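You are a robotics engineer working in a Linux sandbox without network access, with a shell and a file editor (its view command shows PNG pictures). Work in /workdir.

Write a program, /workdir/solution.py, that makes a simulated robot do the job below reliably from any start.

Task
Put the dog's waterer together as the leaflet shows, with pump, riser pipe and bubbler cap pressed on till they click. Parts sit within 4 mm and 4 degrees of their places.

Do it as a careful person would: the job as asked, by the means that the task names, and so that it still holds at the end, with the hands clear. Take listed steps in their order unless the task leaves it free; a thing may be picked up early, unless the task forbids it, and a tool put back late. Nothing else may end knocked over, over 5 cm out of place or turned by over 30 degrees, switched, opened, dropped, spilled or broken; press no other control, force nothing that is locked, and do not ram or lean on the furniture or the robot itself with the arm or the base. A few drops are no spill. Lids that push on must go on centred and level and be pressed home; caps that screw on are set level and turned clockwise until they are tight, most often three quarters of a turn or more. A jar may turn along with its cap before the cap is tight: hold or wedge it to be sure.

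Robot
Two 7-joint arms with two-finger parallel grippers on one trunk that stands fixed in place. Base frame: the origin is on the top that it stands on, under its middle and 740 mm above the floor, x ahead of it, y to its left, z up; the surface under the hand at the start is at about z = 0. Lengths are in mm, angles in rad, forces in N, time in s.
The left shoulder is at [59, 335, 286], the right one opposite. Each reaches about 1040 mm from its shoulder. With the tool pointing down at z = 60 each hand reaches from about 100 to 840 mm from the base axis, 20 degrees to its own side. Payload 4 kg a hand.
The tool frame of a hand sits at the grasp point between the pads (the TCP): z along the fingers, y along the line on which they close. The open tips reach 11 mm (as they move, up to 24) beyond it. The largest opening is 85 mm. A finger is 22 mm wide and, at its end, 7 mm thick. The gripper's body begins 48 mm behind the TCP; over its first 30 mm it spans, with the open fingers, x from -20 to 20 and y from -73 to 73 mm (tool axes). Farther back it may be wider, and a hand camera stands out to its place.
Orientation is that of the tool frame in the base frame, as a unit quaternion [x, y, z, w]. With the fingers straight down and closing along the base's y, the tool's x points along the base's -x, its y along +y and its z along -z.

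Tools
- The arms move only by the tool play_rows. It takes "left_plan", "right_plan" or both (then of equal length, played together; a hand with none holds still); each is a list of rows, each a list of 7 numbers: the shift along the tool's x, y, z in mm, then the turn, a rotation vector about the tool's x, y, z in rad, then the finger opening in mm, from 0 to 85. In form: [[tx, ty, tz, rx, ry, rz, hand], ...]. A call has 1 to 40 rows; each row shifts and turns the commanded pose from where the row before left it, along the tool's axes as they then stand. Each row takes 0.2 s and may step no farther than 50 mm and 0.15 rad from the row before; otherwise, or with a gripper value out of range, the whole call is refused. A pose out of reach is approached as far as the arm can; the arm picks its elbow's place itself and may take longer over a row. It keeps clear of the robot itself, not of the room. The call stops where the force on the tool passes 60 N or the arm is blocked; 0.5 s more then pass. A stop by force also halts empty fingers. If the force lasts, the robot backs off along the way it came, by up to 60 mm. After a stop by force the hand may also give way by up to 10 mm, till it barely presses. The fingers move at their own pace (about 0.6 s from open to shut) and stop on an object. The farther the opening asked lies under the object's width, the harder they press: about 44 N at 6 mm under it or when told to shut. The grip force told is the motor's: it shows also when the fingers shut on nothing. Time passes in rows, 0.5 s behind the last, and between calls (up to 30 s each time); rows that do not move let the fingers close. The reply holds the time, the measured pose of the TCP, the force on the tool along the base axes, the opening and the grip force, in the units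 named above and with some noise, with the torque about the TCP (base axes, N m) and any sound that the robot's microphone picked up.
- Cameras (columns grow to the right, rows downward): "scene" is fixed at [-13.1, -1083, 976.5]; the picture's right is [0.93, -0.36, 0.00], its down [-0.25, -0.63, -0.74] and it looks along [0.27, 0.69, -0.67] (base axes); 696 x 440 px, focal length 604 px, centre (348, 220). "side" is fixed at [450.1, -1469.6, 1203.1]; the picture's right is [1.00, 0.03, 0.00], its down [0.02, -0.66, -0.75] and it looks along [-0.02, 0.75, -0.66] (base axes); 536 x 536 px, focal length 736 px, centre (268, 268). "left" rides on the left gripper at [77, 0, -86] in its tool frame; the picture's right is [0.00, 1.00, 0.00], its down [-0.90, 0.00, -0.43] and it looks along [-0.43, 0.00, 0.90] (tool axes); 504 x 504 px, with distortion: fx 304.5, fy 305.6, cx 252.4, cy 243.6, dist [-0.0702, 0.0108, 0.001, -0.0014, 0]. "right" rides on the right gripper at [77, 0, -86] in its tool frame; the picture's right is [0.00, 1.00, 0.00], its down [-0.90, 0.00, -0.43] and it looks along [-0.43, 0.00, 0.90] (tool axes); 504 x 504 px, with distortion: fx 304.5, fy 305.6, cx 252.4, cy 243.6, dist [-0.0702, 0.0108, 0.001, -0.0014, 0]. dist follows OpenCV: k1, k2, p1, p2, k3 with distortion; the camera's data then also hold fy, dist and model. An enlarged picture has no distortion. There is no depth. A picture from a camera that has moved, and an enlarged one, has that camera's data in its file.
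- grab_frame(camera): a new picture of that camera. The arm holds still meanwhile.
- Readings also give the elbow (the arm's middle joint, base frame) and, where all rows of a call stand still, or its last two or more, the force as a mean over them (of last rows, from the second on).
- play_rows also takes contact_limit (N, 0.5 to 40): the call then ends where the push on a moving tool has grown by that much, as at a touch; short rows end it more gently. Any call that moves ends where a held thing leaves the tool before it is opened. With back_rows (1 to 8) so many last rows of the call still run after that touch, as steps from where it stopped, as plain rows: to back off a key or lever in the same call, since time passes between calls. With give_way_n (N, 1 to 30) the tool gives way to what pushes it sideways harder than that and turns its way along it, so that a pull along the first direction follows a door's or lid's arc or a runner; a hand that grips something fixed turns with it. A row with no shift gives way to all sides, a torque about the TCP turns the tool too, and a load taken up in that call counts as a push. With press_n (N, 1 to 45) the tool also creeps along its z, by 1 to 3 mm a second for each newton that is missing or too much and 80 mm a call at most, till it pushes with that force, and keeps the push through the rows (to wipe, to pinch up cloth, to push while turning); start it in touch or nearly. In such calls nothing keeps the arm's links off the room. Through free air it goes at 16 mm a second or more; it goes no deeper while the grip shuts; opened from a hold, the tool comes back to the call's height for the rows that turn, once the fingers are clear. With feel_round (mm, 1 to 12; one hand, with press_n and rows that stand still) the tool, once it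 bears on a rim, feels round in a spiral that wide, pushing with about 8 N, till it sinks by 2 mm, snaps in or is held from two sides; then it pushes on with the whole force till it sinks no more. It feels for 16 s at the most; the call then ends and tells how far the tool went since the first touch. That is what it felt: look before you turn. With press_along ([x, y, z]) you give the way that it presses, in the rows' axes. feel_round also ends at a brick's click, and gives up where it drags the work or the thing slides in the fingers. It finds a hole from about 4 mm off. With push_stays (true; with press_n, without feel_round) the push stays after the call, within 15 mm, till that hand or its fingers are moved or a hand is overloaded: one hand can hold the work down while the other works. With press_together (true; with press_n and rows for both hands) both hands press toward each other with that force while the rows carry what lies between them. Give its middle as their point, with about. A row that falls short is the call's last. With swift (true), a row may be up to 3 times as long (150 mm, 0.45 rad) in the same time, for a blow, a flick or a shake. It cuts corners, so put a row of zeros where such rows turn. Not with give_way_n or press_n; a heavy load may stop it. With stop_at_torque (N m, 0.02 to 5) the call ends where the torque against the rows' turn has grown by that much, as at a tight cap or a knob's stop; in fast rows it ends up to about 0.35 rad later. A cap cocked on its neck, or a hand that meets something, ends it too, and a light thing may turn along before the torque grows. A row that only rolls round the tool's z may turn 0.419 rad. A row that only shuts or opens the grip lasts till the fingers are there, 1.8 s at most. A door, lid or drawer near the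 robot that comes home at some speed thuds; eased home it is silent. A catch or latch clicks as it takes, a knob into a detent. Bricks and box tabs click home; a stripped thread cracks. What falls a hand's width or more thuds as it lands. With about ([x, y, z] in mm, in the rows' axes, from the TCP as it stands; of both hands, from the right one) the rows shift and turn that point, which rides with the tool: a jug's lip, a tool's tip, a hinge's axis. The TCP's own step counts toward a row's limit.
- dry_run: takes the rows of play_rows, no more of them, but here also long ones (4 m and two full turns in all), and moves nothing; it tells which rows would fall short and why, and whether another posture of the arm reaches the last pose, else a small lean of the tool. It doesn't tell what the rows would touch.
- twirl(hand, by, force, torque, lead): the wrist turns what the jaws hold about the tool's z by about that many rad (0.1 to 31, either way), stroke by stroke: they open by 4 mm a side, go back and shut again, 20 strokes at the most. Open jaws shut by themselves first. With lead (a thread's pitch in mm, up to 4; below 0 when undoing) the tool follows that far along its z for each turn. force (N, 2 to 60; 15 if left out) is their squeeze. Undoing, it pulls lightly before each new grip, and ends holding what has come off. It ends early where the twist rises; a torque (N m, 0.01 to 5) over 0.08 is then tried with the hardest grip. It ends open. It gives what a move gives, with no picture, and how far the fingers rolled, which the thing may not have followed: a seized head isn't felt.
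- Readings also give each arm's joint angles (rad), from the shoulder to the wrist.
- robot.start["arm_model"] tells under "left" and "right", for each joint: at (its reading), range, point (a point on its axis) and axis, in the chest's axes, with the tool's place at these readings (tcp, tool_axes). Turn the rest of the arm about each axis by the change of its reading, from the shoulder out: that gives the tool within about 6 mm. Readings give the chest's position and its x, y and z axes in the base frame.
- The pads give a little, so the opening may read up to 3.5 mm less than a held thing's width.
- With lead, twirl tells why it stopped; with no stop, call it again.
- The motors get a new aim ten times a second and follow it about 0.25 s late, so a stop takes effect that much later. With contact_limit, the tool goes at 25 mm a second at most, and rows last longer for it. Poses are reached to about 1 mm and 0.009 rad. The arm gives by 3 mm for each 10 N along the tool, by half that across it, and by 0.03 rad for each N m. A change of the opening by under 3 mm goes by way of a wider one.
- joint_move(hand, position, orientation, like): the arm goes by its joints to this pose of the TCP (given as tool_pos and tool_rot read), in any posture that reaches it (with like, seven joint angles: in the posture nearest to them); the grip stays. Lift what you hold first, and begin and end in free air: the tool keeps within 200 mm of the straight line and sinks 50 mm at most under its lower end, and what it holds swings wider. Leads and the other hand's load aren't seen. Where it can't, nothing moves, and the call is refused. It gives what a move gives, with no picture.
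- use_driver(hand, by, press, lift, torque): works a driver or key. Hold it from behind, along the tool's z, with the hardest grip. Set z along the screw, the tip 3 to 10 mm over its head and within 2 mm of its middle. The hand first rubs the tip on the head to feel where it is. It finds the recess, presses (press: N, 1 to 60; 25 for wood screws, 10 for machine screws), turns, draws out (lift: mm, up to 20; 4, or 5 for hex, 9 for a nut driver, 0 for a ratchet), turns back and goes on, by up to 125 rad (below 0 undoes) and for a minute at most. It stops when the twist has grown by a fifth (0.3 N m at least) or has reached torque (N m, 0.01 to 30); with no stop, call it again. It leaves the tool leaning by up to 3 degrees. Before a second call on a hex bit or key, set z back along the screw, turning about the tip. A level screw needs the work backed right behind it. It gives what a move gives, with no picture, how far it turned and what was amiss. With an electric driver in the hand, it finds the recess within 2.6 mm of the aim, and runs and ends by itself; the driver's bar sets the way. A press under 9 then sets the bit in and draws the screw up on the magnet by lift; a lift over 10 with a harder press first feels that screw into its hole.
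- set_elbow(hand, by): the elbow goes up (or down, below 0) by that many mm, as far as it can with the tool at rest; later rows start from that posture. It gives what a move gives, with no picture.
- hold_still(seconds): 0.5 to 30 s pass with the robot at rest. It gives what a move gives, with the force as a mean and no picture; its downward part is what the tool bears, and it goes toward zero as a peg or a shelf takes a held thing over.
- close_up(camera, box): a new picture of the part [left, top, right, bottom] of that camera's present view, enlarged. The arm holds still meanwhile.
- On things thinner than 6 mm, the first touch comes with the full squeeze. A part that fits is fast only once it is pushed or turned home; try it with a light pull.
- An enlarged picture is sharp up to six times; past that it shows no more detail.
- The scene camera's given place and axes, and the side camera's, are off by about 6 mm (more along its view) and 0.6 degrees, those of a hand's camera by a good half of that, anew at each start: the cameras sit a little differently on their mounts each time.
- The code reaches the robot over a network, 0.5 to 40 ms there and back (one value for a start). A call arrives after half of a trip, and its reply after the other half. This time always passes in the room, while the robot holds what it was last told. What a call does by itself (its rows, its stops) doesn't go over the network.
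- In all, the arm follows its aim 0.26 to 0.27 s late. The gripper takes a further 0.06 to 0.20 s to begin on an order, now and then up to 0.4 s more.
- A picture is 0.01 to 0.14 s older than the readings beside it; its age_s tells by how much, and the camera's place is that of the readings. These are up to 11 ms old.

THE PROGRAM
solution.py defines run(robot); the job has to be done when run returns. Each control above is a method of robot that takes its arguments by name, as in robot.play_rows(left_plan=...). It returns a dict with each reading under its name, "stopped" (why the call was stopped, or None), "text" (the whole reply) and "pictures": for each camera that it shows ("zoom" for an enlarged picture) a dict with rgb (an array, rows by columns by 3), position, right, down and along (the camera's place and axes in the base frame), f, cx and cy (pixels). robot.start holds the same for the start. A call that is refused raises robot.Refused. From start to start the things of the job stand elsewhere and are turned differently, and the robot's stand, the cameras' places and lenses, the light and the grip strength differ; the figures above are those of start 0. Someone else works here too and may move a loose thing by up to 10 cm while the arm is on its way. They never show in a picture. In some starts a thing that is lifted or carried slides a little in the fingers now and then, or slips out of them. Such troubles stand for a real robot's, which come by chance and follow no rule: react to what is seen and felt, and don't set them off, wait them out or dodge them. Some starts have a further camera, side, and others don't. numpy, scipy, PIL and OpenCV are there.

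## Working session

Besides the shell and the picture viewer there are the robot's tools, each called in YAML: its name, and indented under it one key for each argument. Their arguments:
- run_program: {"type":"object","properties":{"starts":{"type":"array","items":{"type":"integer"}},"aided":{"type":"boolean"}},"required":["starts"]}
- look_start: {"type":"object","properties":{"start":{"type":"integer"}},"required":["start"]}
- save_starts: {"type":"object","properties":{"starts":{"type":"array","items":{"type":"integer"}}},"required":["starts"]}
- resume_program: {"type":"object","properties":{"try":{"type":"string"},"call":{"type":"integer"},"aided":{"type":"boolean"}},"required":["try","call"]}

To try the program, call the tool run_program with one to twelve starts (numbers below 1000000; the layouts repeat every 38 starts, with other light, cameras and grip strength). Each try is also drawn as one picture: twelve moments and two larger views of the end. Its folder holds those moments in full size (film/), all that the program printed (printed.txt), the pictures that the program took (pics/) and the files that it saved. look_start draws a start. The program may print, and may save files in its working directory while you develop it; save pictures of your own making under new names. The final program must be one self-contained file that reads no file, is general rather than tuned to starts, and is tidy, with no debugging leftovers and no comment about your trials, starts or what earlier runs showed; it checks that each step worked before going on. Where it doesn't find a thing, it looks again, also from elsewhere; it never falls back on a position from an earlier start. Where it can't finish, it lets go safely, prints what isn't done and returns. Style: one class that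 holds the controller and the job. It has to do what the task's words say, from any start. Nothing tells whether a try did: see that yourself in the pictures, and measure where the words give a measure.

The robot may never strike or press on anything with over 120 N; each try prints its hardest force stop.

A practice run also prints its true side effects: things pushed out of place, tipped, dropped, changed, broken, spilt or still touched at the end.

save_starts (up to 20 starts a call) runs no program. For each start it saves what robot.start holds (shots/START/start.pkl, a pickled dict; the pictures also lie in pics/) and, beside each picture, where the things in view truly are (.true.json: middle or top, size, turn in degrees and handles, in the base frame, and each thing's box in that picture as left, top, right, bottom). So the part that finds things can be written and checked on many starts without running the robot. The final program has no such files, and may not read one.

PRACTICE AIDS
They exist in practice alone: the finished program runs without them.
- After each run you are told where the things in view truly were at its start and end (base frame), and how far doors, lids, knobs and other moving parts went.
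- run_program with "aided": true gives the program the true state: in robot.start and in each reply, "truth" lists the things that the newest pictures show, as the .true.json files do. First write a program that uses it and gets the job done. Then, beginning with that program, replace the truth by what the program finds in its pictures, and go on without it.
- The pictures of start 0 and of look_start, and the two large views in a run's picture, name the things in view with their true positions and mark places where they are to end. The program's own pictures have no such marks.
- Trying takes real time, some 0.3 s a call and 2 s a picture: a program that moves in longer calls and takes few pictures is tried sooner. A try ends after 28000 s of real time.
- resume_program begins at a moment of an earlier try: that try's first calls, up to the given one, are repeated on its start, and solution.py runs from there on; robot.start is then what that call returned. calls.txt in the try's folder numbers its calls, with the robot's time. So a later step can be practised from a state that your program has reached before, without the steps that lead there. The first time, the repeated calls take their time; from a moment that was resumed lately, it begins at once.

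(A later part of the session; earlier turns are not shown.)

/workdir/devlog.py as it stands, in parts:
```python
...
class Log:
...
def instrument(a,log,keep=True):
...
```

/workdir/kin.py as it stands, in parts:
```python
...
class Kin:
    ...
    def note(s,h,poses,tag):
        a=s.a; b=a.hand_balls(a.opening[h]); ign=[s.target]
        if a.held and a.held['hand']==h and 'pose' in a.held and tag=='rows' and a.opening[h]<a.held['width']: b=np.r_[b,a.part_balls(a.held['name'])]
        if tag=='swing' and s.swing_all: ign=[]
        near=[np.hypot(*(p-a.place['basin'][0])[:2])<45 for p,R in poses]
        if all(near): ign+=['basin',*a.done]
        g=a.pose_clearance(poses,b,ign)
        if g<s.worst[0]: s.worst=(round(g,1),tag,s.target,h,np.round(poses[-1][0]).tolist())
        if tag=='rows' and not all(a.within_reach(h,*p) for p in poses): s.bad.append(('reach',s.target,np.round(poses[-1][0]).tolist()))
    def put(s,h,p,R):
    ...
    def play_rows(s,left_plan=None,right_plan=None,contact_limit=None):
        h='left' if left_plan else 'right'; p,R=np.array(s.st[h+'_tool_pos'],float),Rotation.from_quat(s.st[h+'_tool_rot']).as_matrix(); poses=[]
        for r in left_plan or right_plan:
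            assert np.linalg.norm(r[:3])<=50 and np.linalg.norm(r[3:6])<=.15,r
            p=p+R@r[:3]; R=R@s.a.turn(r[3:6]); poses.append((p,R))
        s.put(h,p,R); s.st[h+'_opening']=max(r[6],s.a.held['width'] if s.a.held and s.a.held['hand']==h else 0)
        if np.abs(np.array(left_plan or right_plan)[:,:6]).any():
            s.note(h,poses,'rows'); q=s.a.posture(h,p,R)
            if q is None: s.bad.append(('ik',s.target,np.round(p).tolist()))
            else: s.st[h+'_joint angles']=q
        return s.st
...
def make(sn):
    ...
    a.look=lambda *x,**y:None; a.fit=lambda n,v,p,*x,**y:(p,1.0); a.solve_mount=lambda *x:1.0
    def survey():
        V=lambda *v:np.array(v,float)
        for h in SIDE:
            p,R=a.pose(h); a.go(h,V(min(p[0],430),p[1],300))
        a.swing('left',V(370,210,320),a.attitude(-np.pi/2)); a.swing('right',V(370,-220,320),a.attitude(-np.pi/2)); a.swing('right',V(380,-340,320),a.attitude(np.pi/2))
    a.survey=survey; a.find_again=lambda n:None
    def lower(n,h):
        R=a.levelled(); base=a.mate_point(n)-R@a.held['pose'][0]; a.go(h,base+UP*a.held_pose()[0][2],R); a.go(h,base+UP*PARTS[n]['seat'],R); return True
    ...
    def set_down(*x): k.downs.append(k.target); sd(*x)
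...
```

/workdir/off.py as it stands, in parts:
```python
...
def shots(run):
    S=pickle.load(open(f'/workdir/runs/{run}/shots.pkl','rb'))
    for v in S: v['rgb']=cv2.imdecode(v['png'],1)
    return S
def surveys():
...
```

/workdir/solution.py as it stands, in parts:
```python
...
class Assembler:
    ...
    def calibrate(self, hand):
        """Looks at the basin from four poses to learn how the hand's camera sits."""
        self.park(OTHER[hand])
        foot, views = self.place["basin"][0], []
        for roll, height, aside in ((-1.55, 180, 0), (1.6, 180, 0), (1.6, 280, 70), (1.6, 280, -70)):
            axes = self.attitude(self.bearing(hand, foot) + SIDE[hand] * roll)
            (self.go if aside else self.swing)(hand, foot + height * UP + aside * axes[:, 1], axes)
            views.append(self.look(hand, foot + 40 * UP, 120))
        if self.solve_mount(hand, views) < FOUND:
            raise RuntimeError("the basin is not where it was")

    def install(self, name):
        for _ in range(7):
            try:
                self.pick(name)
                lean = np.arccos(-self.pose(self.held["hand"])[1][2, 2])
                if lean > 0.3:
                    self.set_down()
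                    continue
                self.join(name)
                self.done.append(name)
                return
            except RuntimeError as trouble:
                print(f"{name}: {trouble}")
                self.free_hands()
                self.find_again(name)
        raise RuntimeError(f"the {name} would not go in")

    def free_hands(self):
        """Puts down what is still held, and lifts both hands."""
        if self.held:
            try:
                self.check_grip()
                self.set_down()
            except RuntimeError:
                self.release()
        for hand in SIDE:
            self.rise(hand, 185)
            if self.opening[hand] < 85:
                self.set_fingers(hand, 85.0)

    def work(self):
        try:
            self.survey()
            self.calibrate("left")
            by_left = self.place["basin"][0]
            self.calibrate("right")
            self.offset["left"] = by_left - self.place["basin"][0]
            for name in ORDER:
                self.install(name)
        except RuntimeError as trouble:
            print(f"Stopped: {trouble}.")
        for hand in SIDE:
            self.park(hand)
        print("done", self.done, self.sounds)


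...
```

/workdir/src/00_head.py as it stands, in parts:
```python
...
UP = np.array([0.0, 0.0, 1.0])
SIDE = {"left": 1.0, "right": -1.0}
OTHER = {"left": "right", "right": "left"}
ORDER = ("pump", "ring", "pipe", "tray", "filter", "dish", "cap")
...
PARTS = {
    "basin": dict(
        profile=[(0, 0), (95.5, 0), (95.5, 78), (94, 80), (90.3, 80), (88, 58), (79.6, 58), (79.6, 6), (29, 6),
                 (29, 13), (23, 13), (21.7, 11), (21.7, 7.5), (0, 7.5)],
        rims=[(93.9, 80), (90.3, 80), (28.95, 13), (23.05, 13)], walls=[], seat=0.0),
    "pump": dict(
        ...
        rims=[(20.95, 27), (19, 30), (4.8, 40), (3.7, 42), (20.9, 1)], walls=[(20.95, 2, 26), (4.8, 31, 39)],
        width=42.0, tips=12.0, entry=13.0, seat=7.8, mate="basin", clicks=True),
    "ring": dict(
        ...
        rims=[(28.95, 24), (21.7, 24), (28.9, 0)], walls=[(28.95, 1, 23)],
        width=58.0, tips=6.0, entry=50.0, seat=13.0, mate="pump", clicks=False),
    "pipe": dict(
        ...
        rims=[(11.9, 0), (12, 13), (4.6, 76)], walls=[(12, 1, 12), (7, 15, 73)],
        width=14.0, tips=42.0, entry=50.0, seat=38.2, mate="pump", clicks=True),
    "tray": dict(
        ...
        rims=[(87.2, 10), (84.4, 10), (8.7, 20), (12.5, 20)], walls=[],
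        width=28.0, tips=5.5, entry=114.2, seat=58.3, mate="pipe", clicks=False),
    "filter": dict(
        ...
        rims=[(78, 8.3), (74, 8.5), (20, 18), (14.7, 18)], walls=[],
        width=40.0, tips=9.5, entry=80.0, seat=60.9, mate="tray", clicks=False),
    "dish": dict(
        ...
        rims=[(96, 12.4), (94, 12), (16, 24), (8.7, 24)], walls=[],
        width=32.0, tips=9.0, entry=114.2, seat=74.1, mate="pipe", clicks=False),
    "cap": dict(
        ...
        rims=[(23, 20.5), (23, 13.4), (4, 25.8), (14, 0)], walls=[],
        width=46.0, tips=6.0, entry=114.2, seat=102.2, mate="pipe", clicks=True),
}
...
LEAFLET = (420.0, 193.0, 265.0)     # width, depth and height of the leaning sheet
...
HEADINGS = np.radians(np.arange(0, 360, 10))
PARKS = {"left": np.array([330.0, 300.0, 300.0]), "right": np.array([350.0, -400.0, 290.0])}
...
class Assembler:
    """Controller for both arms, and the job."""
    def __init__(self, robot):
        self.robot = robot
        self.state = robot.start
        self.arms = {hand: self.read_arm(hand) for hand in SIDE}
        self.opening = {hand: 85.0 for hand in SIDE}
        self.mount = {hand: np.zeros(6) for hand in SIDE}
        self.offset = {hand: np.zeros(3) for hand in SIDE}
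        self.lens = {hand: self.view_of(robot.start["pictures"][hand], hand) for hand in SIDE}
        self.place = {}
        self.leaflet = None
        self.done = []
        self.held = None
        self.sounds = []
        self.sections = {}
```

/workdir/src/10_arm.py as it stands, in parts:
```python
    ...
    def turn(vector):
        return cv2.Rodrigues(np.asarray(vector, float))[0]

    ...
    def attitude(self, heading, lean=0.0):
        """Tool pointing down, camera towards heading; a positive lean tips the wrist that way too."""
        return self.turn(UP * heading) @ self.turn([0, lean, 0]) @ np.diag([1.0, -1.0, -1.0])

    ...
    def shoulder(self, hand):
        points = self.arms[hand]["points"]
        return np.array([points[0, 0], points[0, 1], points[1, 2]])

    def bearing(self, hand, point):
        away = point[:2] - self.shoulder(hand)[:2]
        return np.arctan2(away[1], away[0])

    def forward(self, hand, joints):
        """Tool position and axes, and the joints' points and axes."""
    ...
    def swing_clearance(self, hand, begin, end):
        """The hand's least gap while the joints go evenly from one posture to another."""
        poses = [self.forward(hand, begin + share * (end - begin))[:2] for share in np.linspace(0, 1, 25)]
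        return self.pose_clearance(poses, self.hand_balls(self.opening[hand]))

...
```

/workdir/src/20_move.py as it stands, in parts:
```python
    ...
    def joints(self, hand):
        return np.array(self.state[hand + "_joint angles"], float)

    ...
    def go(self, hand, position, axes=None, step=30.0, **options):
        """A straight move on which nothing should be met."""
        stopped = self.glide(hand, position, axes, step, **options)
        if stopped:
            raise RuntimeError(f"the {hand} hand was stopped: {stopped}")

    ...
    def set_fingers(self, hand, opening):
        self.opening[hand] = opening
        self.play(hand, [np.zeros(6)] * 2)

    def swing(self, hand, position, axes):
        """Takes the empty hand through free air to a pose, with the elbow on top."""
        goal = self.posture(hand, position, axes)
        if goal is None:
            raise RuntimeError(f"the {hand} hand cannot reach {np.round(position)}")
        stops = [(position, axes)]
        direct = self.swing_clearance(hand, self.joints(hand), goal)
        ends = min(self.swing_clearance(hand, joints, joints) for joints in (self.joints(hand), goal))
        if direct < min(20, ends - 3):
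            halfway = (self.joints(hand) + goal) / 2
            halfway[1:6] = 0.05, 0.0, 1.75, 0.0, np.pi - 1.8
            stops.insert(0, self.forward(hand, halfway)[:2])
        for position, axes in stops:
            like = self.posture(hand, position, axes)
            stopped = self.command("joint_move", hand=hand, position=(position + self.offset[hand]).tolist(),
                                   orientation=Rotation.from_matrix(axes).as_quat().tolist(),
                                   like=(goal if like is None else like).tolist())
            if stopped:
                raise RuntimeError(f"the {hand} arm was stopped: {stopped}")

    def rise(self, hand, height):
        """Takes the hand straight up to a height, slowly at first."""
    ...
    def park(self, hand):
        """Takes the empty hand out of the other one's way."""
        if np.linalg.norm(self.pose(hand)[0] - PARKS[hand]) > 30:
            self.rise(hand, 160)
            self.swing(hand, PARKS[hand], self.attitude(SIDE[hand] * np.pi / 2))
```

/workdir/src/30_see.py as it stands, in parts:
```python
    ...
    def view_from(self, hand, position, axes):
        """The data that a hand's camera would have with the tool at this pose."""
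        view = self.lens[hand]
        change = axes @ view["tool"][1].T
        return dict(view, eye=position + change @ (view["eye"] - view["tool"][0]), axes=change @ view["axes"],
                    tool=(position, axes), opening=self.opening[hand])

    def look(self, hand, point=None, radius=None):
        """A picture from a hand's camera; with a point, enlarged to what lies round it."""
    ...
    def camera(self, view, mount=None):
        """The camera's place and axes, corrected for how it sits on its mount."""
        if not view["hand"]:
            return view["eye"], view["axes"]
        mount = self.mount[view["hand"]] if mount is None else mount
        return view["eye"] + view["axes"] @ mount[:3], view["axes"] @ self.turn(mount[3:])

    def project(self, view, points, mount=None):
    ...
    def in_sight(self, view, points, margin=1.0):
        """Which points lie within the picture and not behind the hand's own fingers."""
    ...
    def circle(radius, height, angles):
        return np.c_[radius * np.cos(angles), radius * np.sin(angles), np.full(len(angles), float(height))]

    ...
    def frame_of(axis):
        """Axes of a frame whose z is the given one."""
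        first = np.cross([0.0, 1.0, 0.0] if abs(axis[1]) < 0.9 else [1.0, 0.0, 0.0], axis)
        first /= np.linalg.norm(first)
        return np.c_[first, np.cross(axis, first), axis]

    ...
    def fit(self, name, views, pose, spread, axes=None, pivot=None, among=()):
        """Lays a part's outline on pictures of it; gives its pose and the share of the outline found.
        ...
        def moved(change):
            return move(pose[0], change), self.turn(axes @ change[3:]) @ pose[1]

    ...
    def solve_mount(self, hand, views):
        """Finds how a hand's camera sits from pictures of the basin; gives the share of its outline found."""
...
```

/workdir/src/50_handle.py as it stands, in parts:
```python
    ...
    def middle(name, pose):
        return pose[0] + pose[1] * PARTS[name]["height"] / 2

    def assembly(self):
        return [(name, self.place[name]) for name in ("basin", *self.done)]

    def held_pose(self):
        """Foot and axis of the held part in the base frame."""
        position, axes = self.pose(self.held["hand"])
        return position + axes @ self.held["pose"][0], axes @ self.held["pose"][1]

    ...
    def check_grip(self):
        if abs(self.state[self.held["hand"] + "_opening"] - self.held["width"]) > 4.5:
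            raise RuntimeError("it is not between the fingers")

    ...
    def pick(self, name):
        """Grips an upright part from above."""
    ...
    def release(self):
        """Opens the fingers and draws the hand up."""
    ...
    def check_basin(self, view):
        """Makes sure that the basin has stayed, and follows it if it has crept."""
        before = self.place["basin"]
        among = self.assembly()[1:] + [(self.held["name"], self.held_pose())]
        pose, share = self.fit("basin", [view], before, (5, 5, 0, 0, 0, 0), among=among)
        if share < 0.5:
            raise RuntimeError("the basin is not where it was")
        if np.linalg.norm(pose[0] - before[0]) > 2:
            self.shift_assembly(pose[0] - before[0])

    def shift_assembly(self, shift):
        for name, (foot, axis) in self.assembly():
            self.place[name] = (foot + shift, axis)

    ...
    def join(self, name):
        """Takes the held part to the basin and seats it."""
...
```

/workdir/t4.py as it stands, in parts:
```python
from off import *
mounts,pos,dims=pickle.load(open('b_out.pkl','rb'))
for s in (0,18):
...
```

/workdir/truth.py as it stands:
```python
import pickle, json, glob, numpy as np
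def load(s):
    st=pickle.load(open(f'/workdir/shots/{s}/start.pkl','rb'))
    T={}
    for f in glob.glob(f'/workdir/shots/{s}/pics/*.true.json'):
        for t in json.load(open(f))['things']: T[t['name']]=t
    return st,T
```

View /workdir/v/a.png

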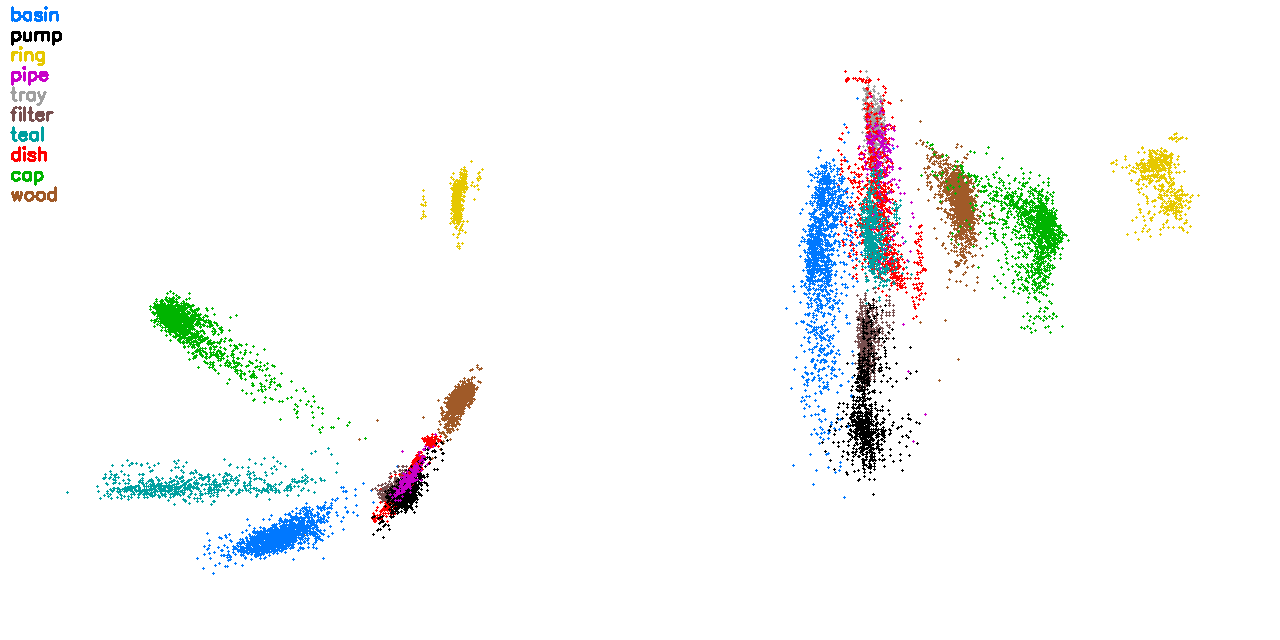

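```bash
cd /workdir && cat > src/40_find.py <<'E'

    # ------------------------------------------------------------------ finding things

    def colour_map(self, view):
        """A picture laid out on the table's plane: how well each cell shows each colour, and which cells count."""
        rows, columns = np.mgrid[:MAP_SIZE[0], :MAP_SIZE[1]]
        cells = np.dstack([MAP_CORNER[0] + CELL * columns, MAP_CORNER[1] + CELL * rows, 0 * rows])
        pixels = self.project(view, cells).astype(np.float32)
        seen = np.kron(self.in_sight(view, cells[1::2, 1::2], 4.0), np.ones((2, 2), bool))
        red, green, blue = np.moveaxis(np.log(6 + cv2.remap(
            view["rgb"].astype(np.float32), pixels[..., 0], pixels[..., 1], cv2.INTER_LINEAR)), 2, 0)
        warm, yellow = red - green, green - blue
        wood = seen & (np.abs(warm - 0.17) < 0.16) & (np.abs(yellow - 0.33) < 0.16)
        wood &= (np.abs(cells[..., 0] - 350) < 300) & (np.abs(cells[..., 1] + 90) < 520)
        warm, yellow, light = (tone - (np.median(tone[wood]) if wood.sum() > 300 else usual)
                               for tone, usual in ((warm, 0.16), (yellow, 0.31), (green, 4.95)))

        def ramp(value, none, full):
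            return ((value - none) / (full - none)).clip(0, 1)

        cold = -0.47 * warm - 0.88 * yellow
        grey = ramp(cold, 0.1, 0.18) * ramp(warm, -0.38, -0.28)
        teal = ramp(warm, -0.33, -0.45) * ramp(np.abs(yellow + 0.27), 0.14, 0.08)
        dark = grey * ramp(light, -0.25, -0.5)
        eye = self.camera(view)[0]
        for hand in SIDE:
            column = self.circle(52, 0, HEADINGS) + self.shoulder(hand) * [1, 1, 0]
            seen &= ~self.shade(eye, [np.r_[column, column + 330 * UP]])
        return dict(view=view, eye=eye, seen=seen, wood=ramp(np.hypot(warm, yellow), 0.2, 0.11), grey=grey, dark=dark,
                    pale=grey * ramp(light, -0.6, -0.25), carbon=np.maximum(dark, teal),
                    blue=ramp(warm, -0.25, -0.35) * ramp(yellow, -0.29, -0.37),
                    yellow=ramp(yellow, 0.2, 0.4) * ramp(warm, -0.35, -0.2),
                    green=ramp(warm, -0.3, -0.45) * ramp(yellow, -0.17, -0.05))

    @staticmethod
    def cell_of(eye, points):
        """Where on the map (column, row) points appear from the eye."""
        stretch = eye[2] / np.maximum(eye[2] - points[..., 2:], 0.08 * eye[2])
        return (eye[:2] + (points[..., :2] - eye[:2]) * stretch - MAP_CORNER) / CELL

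    def shade(self, eye, bodies):
        """The cells that convex bodies, each given by its corners, hide from the eye."""
        mask = np.zeros(MAP_SIZE, np.uint8)
        for corners in bodies:
            cv2.fillConvexPoly(mask, cv2.convexHull(np.round(8 * self.cell_of(eye, corners)).astype(np.int32)), 1, shift=3)
        return mask > 0

    def silhouette(self, eye, name, pose):
        angles, frame = np.linspace(0, 2 * np.pi, 21), self.frame_of(pose[1])
        rings = [pose[0] + self.circle(max(radius - CELL / 2, 0), height, angles) @ frame.T
                 for radius, height in PARTS[name]["profile"]]
        pairs = list(zip(rings, rings[1:] + rings[:1]))
        if name == "ring":
            return self.shade(eye, [np.r_[a[k:k + 2], b[k:k + 2]] for a, b in pairs for k in range(20)])
        return self.shade(eye, [np.r_[a, b] for a, b in pairs])

    def find_leaflet(self, maps):
        """Finds the leaflet by its front edge and takes it off the maps; tells whether it was there."""
        width, depth, height = LEAFLET
        across = np.r_[np.linspace(-1, 1, 13) * (width / 2 - 8), [-width / 2 + 8, width / 2 - 8] * 2]
        paper = np.c_[np.full(17, 7.0), across, np.full(17, 7 * height / depth)]
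        table = np.r_[np.c_[np.full(13, -9.0), across[:13], np.zeros(13)],
                      [(-2, side * (width / 2 + out), 0) for side in (-1, 1) for out in (8, 12, 22)]]
        signs = np.r_[-np.ones(len(paper)), np.ones(len(table))]
        best = np.array([510.0, 0.0, 0.0])
        for spans, counts in (((180, 380, 0.45), (31, 65, 19)), ((16, 24, 0.06), (13, 17, 9))):
            grid = best + np.array(list(itertools.product(*map(np.linspace, np.negative(spans), spans, counts))))
            back, side, up = np.r_[paper, table].T
            cos, sin = np.cos(grid[:, 2:]), np.sin(grid[:, 2:])
            points = np.dstack([grid[:, :1] + cos * back - sin * side, grid[:, 1:2] + sin * back + cos * side, up + 0 * cos])
            total = count = 0
            for sheet in maps:
                spots = self.cell_of(sheet["eye"], points).round().astype(int).clip(0, np.array(MAP_SIZE[::-1]) - 1)
                cells = spots[..., 1], spots[..., 0]
                total = total + (2 * cv2.blur(sheet["wood"], (5, 5))[cells] - 1) * signs * sheet["seen"][cells]
                count = count + sheet["seen"][cells]
            votes = total / np.maximum(count, 1)
            score = np.minimum(votes[:, signs < 0].mean(axis=1), votes[:, signs > 0].mean(axis=1)) + votes.mean(axis=1)
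            best = grid[score.argmax()]
        if score.max() > 0.9:
            self.leaflet = best
        return score.max() > 0.9

    def without_leaflet(self, sheet):
        width, depth, height = LEAFLET
        corners = np.array([(back, side * (width / 2 + 4), up) for side in (-1, 1)
                            for back, up in ((-4, 0), (depth, 0), (depth, height))])
        corners = corners @ self.turn(UP * self.leaflet[2]).T + [*self.leaflet[:2], 0]
        return dict(sheet, seen=sheet["seen"] & ~self.shade(sheet["eye"], [corners]))

    def match(self, sheet, name, pose, reach):
        """Shifts a part's silhouette to where it best covers its colour; gives score, share in sight and pose."""
        inside = self.silhouette(sheet["eye"], name, pose)
        x, y, width, height = cv2.boundingRect(inside.astype(np.uint8))
        border, reach = 5, int(reach / CELL)
        margin = border + reach
        if not width or min(x, y) < margin or x + width + margin > MAP_SIZE[1] or y + height + margin > MAP_SIZE[0]:
            return 0.0, 0.0, pose
        inside = inside[y - border:y + height + border, x - border:x + width + border].astype(np.float32)
        round_it = cv2.dilate(inside, cv2.getStructuringElement(cv2.MORPH_ELLIPSE, (2 * border + 1,) * 2)) - inside
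        window = np.s_[y - margin:y + height + margin, x - margin:x + width + margin]
        seen = sheet["seen"][window].astype(np.float32)
        colour = seen * sheet[PARTS[name]["colour"]][window].astype(np.float32)
        (hits, area), (spill, rim) = ([cv2.matchTemplate(layer, mask, cv2.TM_CCORR) / mask.sum() for layer in (colour, seen)]
                                      for mask in (inside, round_it))
        score = (hits / np.maximum(area, 0.55) - spill / np.maximum(rim, 0.3)) * (0.8 + 0.2 * area)
        row, column = np.unravel_index(score.argmax(), score.shape)
        shrink = 1 - self.middle(name, pose)[2] / sheet["eye"][2]
        shift = CELL * shrink * np.array([column - reach, row - reach, 0])
        return float(score[row, column]), float(area[reach, reach]), (pose[0] + shift, pose[1])

    def spots_of(self, sheet, name):
        """Places on the table where a patch of a part's colour and size shows."""
        colour = (sheet[PARTS[name]["colour"]] * sheet["seen"]).astype(np.float32)
        size = PARTS[name]["radius"] / CELL
        near, far = (cv2.blur(cv2.blur(colour, (int(k * size),) * 2), (int(k * size),) * 2) for k in (1.1, 2.8))
        patch, spots = near - far, []
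        for _ in range(5):
            _, strength, _, (column, row) = cv2.minMaxLoc(patch)
            if strength < 0.08:
                break
            cv2.circle(patch, (column, row), int(1.5 * size + 8), 0, -1)
            cell = MAP_CORNER + CELL * np.array([column, row])
            spots.append(cell + (sheet["eye"][:2] - cell) * PARTS[name]["height"] / 2 / sheet["eye"][2])
        return [np.r_[spot, 0] for spot in spots if -90 < spot[0] < 800 and -790 < spot[1] < 620]

    def find(self, name, maps, known, doubt=3.0):
        """Looks for a part on the maps, clear of the known ones; gives its pose or None."""
        radius, guesses = PARTS[name]["radius"], []
        for sheet in maps:
            for spot in self.spots_of(sheet, name):
                pose = self.match(sheet, name, (spot, UP), 16 + 0.4 * radius)[2]
                score, _, pose = self.match(sheet, name, pose, 8)
                free = all(np.hypot(*(pose[0] - self.place[other][0])[:2]) > radius + PARTS[other]["radius"] - 8
                           for other in known)
                if score > 0.35 and free:
                    guesses.append((score, pose, sheet))
        results = []
        for score, pose, sheet in sorted(guesses, key=lambda guess: -guess[0])[:6]:
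            scores, shares = np.array([self.match(other, name, pose, 5 * doubt)[:2] for other in maps]).T
            pose, share = self.fit(name, [sheet["view"]], pose, (4, 4, doubt, 0, 0, 0))
            slide = (sheet["eye"] - pose[0]) * pose[0][2] / (sheet["eye"][2] - pose[0][2])
            agreed = scores @ shares ** 2 / (shares @ shares + 1e-6)
            if share > 0.45:
                results.append((score + agreed + share, (pose[0] - slide, pose[1])))
        rating, pose = max(results, key=lambda result: result[0], default=(0, None))
        return pose if rating > 1.55 else None
E
python - <<'E'
s=open('/workdir/src/00_head.py').read()
for n,c,key in (('basin','blue','walls=[], seat=0.0'),('pump','dark','width=42.0'),('ring','yellow','width=58.0'),('pipe','pale','width=14.0'),('tray','pale','width=28.0'),('filter','carbon','width=40.0'),('dish','grey','width=32.0'),('cap','green','width=46.0')):
    s=s.replace(key,f'colour="{c}", '+key if n!='basin' else f'walls=[], colour="{c}", seat=0.0')
s=s.replace('FOUND = ','''CELL, MAP_CORNER, MAP_SIZE = 2.0, np.array([-240.0, -1000.0]), (920, 630)   # maps of the table
FOUND = ''')
open('/workdir/src/00_head.py','w').write(s)
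E
cat > t7.py <<'E'
from off import *
import re,sys
mounts=pickle.load(open('b_out.pkl','rb'))[0]
for r,a,tr,vs in surveys():
    if sys.argv[1:] and not any(x in r for x in sys.argv[1:]): continue
    t=time.time(); maps=[a.colour_map(v) for v in vs]; t1=time.time()-t
    ok=a.find_leaflet(maps); out=[r,'leaf',ok and (a.leaflet-tr['leaflet']).round(2)]
    maps=[a.without_leaflet(m) for m in maps]; p=a.find('basin',maps,[],10); out+=['basin',p and (p[0]-tr['basin'])[:2].round()]
    a.place['basin']=(tr['basin'],UP)
    if r.startswith('009'):
        for h in SIDE: a.mount[h]=mounts[int(r[4:]),h]
    else:
        for h,m in re.findall(r'mount (\w+) \[([^\]]*)\]',open(f'runs/{r}/log.txt').read()): a.mount[h]=np.array(m.split(),float)*[1,1,1,1e-3,1e-3,1e-3]
    maps=[a.without_leaflet(a.colour_map(v)) for v in vs]; known=['basin']
    for n in ('tray','dish','filter','ring','cap','pump','pipe'):
        p=a.find(n,maps,known)
        if p: a.place[n]=p; known.append(n)
        out+=[n,p and round(float(np.linalg.norm(p[0]-tr[n])),1)]
    print(*out,'t',round(t1,1),round(time.time()-t,1))
E
python t7.py
```

```text
009_0 leaf [-3.63  2.05  0.01] basin [-0.  2.] tray 2.0 dish 0.5 filter 0.8 ring 0.5 cap 0.0 pump 0.8 pipe 0.3 t 2.3 11.7
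009_9 leaf [-0.87  4.16 -0.02] basin [-0. -8.] tray 1.3 dish 0.3 filter 1.2 ring 0.7 cap None pump None pipe 0.5 t 2.0 11.3
009_18 leaf [2.03 5.45 0.02] basin [-7.  4.] tray 0.0 dish 0.2 filter 0.2 ring 0.6 cap None pump 2.0 pipe 0.8 t 2.5 13.6
009_30 leaf [ 1.17  1.62 -0.02] basin [ 3. -0.] tray 0.4 dish 0.5 filter 0.9 ring 0.9 cap 0.5 pump 0.9 pipe 0.8 t 2.5 13.5
017_start1 leaf [-4.83 -0.5   0.  ] basin [-6.  3.] tray 1.6 dish 0.6 filter 2.5 ring 0.6 cap 0.7 pump 0.4 pipe 0.4 t 2.4 13.0
017_start2 leaf [-2.7   0.96  0.02] basin [5. 0.] tray 2.1 dish 0.3 filter None ring 1.2 cap 1.3 pump 1.6 pipe 0.4 t 2.7 12.8
017_start3 leaf [ 3.06 -2.06 -0.01] basin [ 4. -3.] tray 2.6 dish 0.2 filter 2.2 ring 1.0 cap 0.7 pump 0.2 pipe 0.1 t 2.3 12.9
017_start4 leaf [ 4.17  7.38 -0.03] basin [1. 3.] tray 1.4 dish 1.0 filter 1.9 ring 0.6 cap 1.0 pump 1.2 pipe 0.9 t 2.4 13.1
017_start5 leaf [ 0.23 -2.94  0.04] basin [-1.  5.] tray 1.0 dish 1.1 filter 0.4 ring 1.1 cap 0.1 pump 0.9 pipe 0.6 t 2.2 12.2
017_start6 leaf [ 1.82 -6.44  0.02] basin [6. 1.] tray 1.4 dish 0.6 filter 6.1 ring 0.3 cap 0.4 pump 0.4 pipe 1.1 t 2.0 10.4
```

```bash
cd /workdir && python - <<'E'
s=open('src/20_move.py').read()
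a=s.index('        stops = [(position, axes)]'); b=s.index('        for position, axes in stops:')
s=s[:a]+'''        stops, begin = [(position, axes)], self.joints(hand)
        best = self.swing_clearance(hand, begin, goal)
        if best < min(20, *(self.swing_clearance(hand, joints, joints) - 3 for joints in (begin, goal))):
            for share, (upper, bend) in itertools.product((0.5, 0.15, 0.85), ((0.05, 1.85), (-0.15, 2.05), (0.3, 1.6))):
                via = begin + share * (goal - begin)
                via[1:6] = upper, 0.0, bend, 0.0, np.pi - upper - bend
                gap = min(self.swing_clearance(hand, begin, via), self.swing_clearance(hand, via, goal), 25)
                if gap > best + 1:
                    best, stops = gap, [self.forward(hand, via)[:2], stops[-1]]
'''+s[b:]
open('src/20_move.py','w').write(s)

s=open('src/00_head.py').read()
s=s.replace('CELL, MAP','''LOOKOUTS = [("left", 370, 225, -90), ("right", 370, -220, -90), ("right", 380, -340, 90), ("right", 340, -500, 90),
            ("left", 400, 320, -90), ("right", 270, -560, 0), ("left", 350, 150, 90), ("right", 330, -130, 10),
            ("right", 420, -400, -140), ("left", 380, 310, 20)]     # hand, x, y and the camera's heading in degrees
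CELL, MAP''')
open('src/00_head.py','w').write(s)

s=open('src/40_find.py').read()
a=s.index('        return dict(view=view, eye=eye'); b=s.index('    @staticmethod\n    def cell_of')
s=s[:a]+'''        sheet = dict(view=view, eye=eye, seen=seen, wood=ramp(np.hypot(warm, yellow), 0.2, 0.11), grey=grey, dark=dark,
                     pale=grey * ramp(light, -0.6, -0.25), carbon=np.maximum(dark, teal),
                     blue=ramp(warm, -0.25, -0.35) * ramp(yellow, -0.29, -0.37),
                     yellow=ramp(yellow, 0.2, 0.4) * ramp(warm, -0.35, -0.2),
                     green=ramp(warm, -0.3, -0.45) * ramp(yellow, -0.17, -0.05))
        sheet["filled"] = np.max([sheet[PARTS[name]["colour"]] for name in self.done] + [sheet["blue"]], axis=0)
        return sheet

'''+s[b:]
open('src/40_find.py','w').write(s)
s=open('src/00_head.py').read().replace('colour="blue"','colour="filled"'); open('src/00_head.py','w').write(s)

s=open('src/50_handle.py').read()
a=s.index('        before = self.place["basin"]'); b=s.index('    def shift_assembly')
s=s[:a]+'''        name = "dish" if "dish" in self.done else "basin"
        among = self.assembly() + [(self.held["name"], self.held_pose())]
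        pose, share = self.fit(name, [view], self.place[name], (5, 5, 0, 0, 0, 0), among=among)
        if share < 0.5:
            raise RuntimeError("the basin is not where it was")
        if np.linalg.norm(pose[0] - self.place[name][0]) > 2:
            self.shift_assembly(pose[0] - self.place[name][0])

'''+s[b:]
open('src/50_handle.py','w').write(s)
E
cat > src/60_job.py <<'E'

    # ------------------------------------------------------------------ the job

    def look_out(self, lookout):
        """A picture of the table from one of the lookouts."""
        hand, x, y, heading = lookout
        if abs(self.pose(OTHER[hand])[0][1] - y) < 380:
            self.park(OTHER[hand])
        self.swing(hand, np.array([x, y, 320.0]), self.attitude(np.radians(heading)))
        return self.look(hand)

    def search(self, names, views, lookouts, doubt=3.0):
        """Finds things in the given pictures, and in pictures from further lookouts while any is missing."""
        missing, lookouts = list(names), list(lookouts)
        maps = [self.colour_map(view) for view in views]
        while True:
            if self.leaflet is not None or self.find_leaflet(maps):
                free = [self.without_leaflet(sheet) for sheet in maps]
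                for name in list(missing):
                    pose = self.find(name, free, [other for other in self.place if other not in (*missing, *self.done)], doubt)
                    if pose:
                        missing.remove(name)
                        if name == "basin" and self.done:
                            self.shift_assembly(pose[0] - self.place[name][0])
                        self.place[name] = pose
            if not missing:
                return
            if not lookouts:
                raise RuntimeError(f"cannot find the {', '.join(missing)}")
            views.append(self.look_out(lookouts.pop(0)))
            maps.append(self.colour_map(views[-1]))

    def calibrate(self, hand):
        """Looks at the basin from four poses to learn how the hand's camera sits."""
        self.park(OTHER[hand])
        for _ in range(3):
            foot, views = self.place["basin"][0], []
            for roll, height, aside in ((-1.55, 180, 0), (1.6, 180, 0), (1.6, 280, 70), (1.6, 280, -70)):
                axes = self.attitude(self.bearing(hand, foot) + SIDE[hand] * roll)
                (self.go if aside else self.swing)(hand, foot + height * UP + aside * axes[:, 1], axes)
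                views.append(self.look(hand, foot + 40 * UP, 120))
            if self.solve_mount(hand, views) > 0.55:
                return
            self.mount[hand] = np.zeros(6)
            self.search(["basin"], [self.look(hand)], LOOKOUTS, doubt=10.0)
        raise RuntimeError(f"the {hand} camera cannot measure the basin")

    def survey(self):
        """Finds the leaflet and all parts, and calibrates both cameras."""
        for hand in SIDE:
            position, _ = self.pose(hand)
            self.go(hand, np.array([min(position[0], 410), position[1], 285]))
        views = [self.look_out(lookout) for lookout in LOOKOUTS[:3]]
        self.search(["basin"], views, LOOKOUTS[3:], doubt=10.0)
        self.calibrate("left")
        by_left = self.place["basin"][0]
        self.calibrate("right")
        if np.linalg.norm(by_left - self.place["basin"][0]) < 4:
            self.offset["left"] = by_left - self.place["basin"][0]
        self.search(["tray", "dish", "filter", "ring", "cap", "pump", "pipe"], views, LOOKOUTS[len(views):])

    def find_again(self, name):
        """Looks for a part that is not where it was, and for whatever else has moved."""
        last = self.place[name][0]
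        hand = min(SIDE, key=lambda hand: np.linalg.norm(self.pose(hand)[0] - last))
        view = self.look(hand)
        sheet, names = self.without_leaflet(self.colour_map(view)), []
        for other in ("basin", *ORDER[len(self.done):]):
            score, share, _ = self.match(sheet, other, self.place[other], 4)
            if other == name or (share > 0.7 and score < 0.3) or (other == "basin" and self.basin_lost):
                names.append(other)
        self.search(names, [view], sorted(LOOKOUTS, key=lambda lookout: np.hypot(*(last[:2] - lookout[1:3]))))
        if "basin" in names:
            self.measure_assembly()

    def measure_assembly(self):
        """Measures the basin anew from above."""
        name, foot = "dish" if "dish" in self.done else "basin", self.place["basin"][0]
        self.park("left")
        self.swing("right", foot + 200 * UP, self.attitude(self.bearing("right", foot) - 1.6))
        view = self.look("right", foot + 60 * UP, 115)
        pose, share = self.fit(name, [view], self.place[name], (9, 9, 0, 0, 0, 0), among=self.assembly())
        if share > 0.5:
            self.shift_assembly(pose[0] - self.place[name][0])
            self.basin_lost = False

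    def install(self, name):
        for _ in range(7):
            try:
                self.pick(name)
                if -self.pose(self.held["hand"])[1][2, 2] < np.cos(0.3):
                    self.set_down()
                    continue
                self.join(name)
                self.done.append(name)
                return
            except RuntimeError as trouble:
                print(f"{name}: {trouble}")
                self.free_hands()
                self.find_again(name)
        raise RuntimeError(f"the {name} would not go in")

    def free_hands(self):
        """Puts down what is still held, and lifts both hands."""
        if self.held:
            try:
                self.check_grip()
                self.set_down()
            except RuntimeError:
                self.release()
        for hand in SIDE:
            self.rise(hand, 185)
            if self.opening[hand] < 85:
                self.set_fingers(hand, 85.0)

    def work(self):
        try:
            self.survey()
            for name in ORDER:
                self.install(name)
        except RuntimeError as trouble:
            print(f"Stopped: {trouble}.")
        for hand in SIDE:
            self.park(hand)
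        print("done", len(self.done), self.sounds)


def run(robot):
    Assembler(robot).work()
E
sed -i 's/^        self.sounds = \[\]/        self.sounds = []\n        self.basin_lost = False/' src/00_head.py
python - <<'E'
s=open('/workdir/src/50_handle.py').read()
s=s.replace('''        if share < 0.5:
            raise RuntimeError("the basin''','''        if share < 0.5:
            self.basin_lost = True
            raise RuntimeError("the basin''')
open('/workdir/src/50_handle.py','w').write(s)
s=open('/workdir/kin.py').read()
a=s.index('    def survey():'); b=s.index('    def lower')
s=s[:a]+'''    a.search=lambda *x,**y:None; a.find_again=lambda n:None
'''+s[b:]
s=s.replace("if tag=='rows' and not all","if s.target and tag=='rows' and not all").replace("if q is None: s.bad.append(('ik',s.target,np.round(p).tolist()))","if q is None: s.target and s.bad.append(('ik',s.target,np.round(p).tolist()))")
open('/workdir/kin.py','w').write(s)
E
cat > dev_d.py <<'E'

import builtins
def run(robot):
    log=Log(robot); a=Assembler(log); instrument(a,log); shots=[]
    def say(*x,**k):
        if 'file' in k: return builtins.print(*x,**k)
        log.say('PRINT',*x); builtins.print(' '.join(map(str,x))[:90])
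    globals()['print']=say
    cm=a.colour_map
    def colour_map(v):
        if 'tag' not in v:
            v['tag']=(['L1','R2','R1']+['more']*99)[len(shots)]
            shots.append(dict({k:w for k,w in v.items() if k!='rgb' and isinstance(k,str)},png=cv2.imencode('.png',v['rgb'])[1],truth=dict(log.truth),mount={h:m.copy() for h,m in a.mount.items()},done=list(a.done),place=dict(a.place),leaflet=a.leaflet)); log.say('    shot',len(shots)-1)
        return cm(v)
    a.colour_map=colour_map
    fd=a.find
    def find(n,*k):
        a.quiet=1; p=fd(n,*k); a.quiet=0; t=log.truth.get(n,{}); log.say('    find',n,p and (a.middle(n,p),p[1]),'true',t.get('centre'),t.get('tilt')); return p
    a.find=find
    fa=a.find_again
    def find_again(n):
        if 'truth' in robot.start:
            log.grab_frame(camera='scene'); t=log.truth[n]; say('  true',n,t['centre'],t['tilt'])
        fa(n)
    a.find_again=find_again
    ins=a.install
    def install(n): log.say('=====',n); ins(n)
    a.install=install
    try: a.work()
    finally: pickle.dump(log.fits,open('fits.pkl','wb')); pickle.dump(shots,open('shots.pkl','wb'))
E
python kin.py 1 16 27 37; cat > t8.py <<'E'
from kin import *
import itertools
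for sn in (0,18):
    a,k,tr=make(sn); k.target='x'
    for h in SIDE: a.swing(h,PARKS[h],a.attitude(SIDE[h]*np.pi/2))
    cover=0
    for L in LOOKOUTS:
        h=L[0]; k.worst=(99,)
        try:
            a.look_out(L); v=a.view_from(h,*a.pose(h)); m=a.without_leaflet(a.colour_map(v))['seen']; cover=cover+m*1
            print(L,k.worst[0],a.joints(h))
        except RuntimeError as e: print(L,e)
E
python t8.py
```

```text
1 7 (1.2, 'rows', '', 'right', [410.0, -520.0, 285.0]) [] [] [] 19 7
27 7 (-10.7, 'rows', '', 'right', [410.0, -559.0, 285.0]) [] [] [] 20 7
('left', 370, 225, -90) 99 [0.32 0.05 0.   1.76 0.   1.32 1.25]
('right', 370, -220, -90) 99 [ 0.34  0.06  0.    1.76 -0.    1.32 -1.91]
('right', 380, -340, 90) 99 [-0.03  0.04  0.    1.78 -0.    1.32  1.61]
('right', 340, -500, 90) 99 [-0.55  0.05  0.    1.76 -0.    1.32  2.12]
('left', 400, 320, -90) 99 [0.02 0.08 0.   1.73 0.   1.33 1.55]
('right', 270, -560, 0) 99 [-0.83  0.01  0.    1.8  -0.    1.32  0.83]
('left', 350, 150, 90) 99 [ 0.55  0.09  0.    1.73  0.    1.33 -2.12]
('right', 330, -130, 10) 99 [ 0.63  0.07  0.    1.74 -0.    1.33 -0.46]
('right', 420, -400, -140) 99 [-0.19  0.14  0.    1.66 -0.    1.34 -2.25]
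('left', 380, 310, 20) 99 [ 0.06  0.04  0.    1.78  0.    1.32 -0.41]
('left', 370, 225, -90) 27.0 [0.32 0.05 0.   1.76 0.   1.32 1.25]
('right', 370, -220, -90) 99 [ 0.34  0.06  0.    1.76  0.    1.32 -1.91]
('right', 380, -340, 90) 99 [-0.03  0.04  0.    1.78  0.    1.32  1.61]
('right', 340, -500, 90) 99 [-0.55  0.05  0.    1.76  0.    1.32  2.12]
('left', 400, 320, -90) 48.0 [0.02 0.08 0.   1.73 0.   1.33 1.55]
('right', 270, -560, 0) 99 [-0.83  0.01  0.    1.8   0.    1.32  0.83]
('left', 350, 150, 90) 48.0 [ 0.55  0.09  0.    1.73  0.    1.33 -2.12]
('right', 330, -130, 10) 27.0 [ 0.63  0.07  0.    1.74  0.    1.33 -0.46]
('right', 420, -400, -140) 79.2 [-0.19  0.15  0.    1.66  0.    1.34 -2.25]
('left', 380, 310, 20) 26.8 [ 0.06  0.04  0.    1.78  0.    1.32 -0.41]
```

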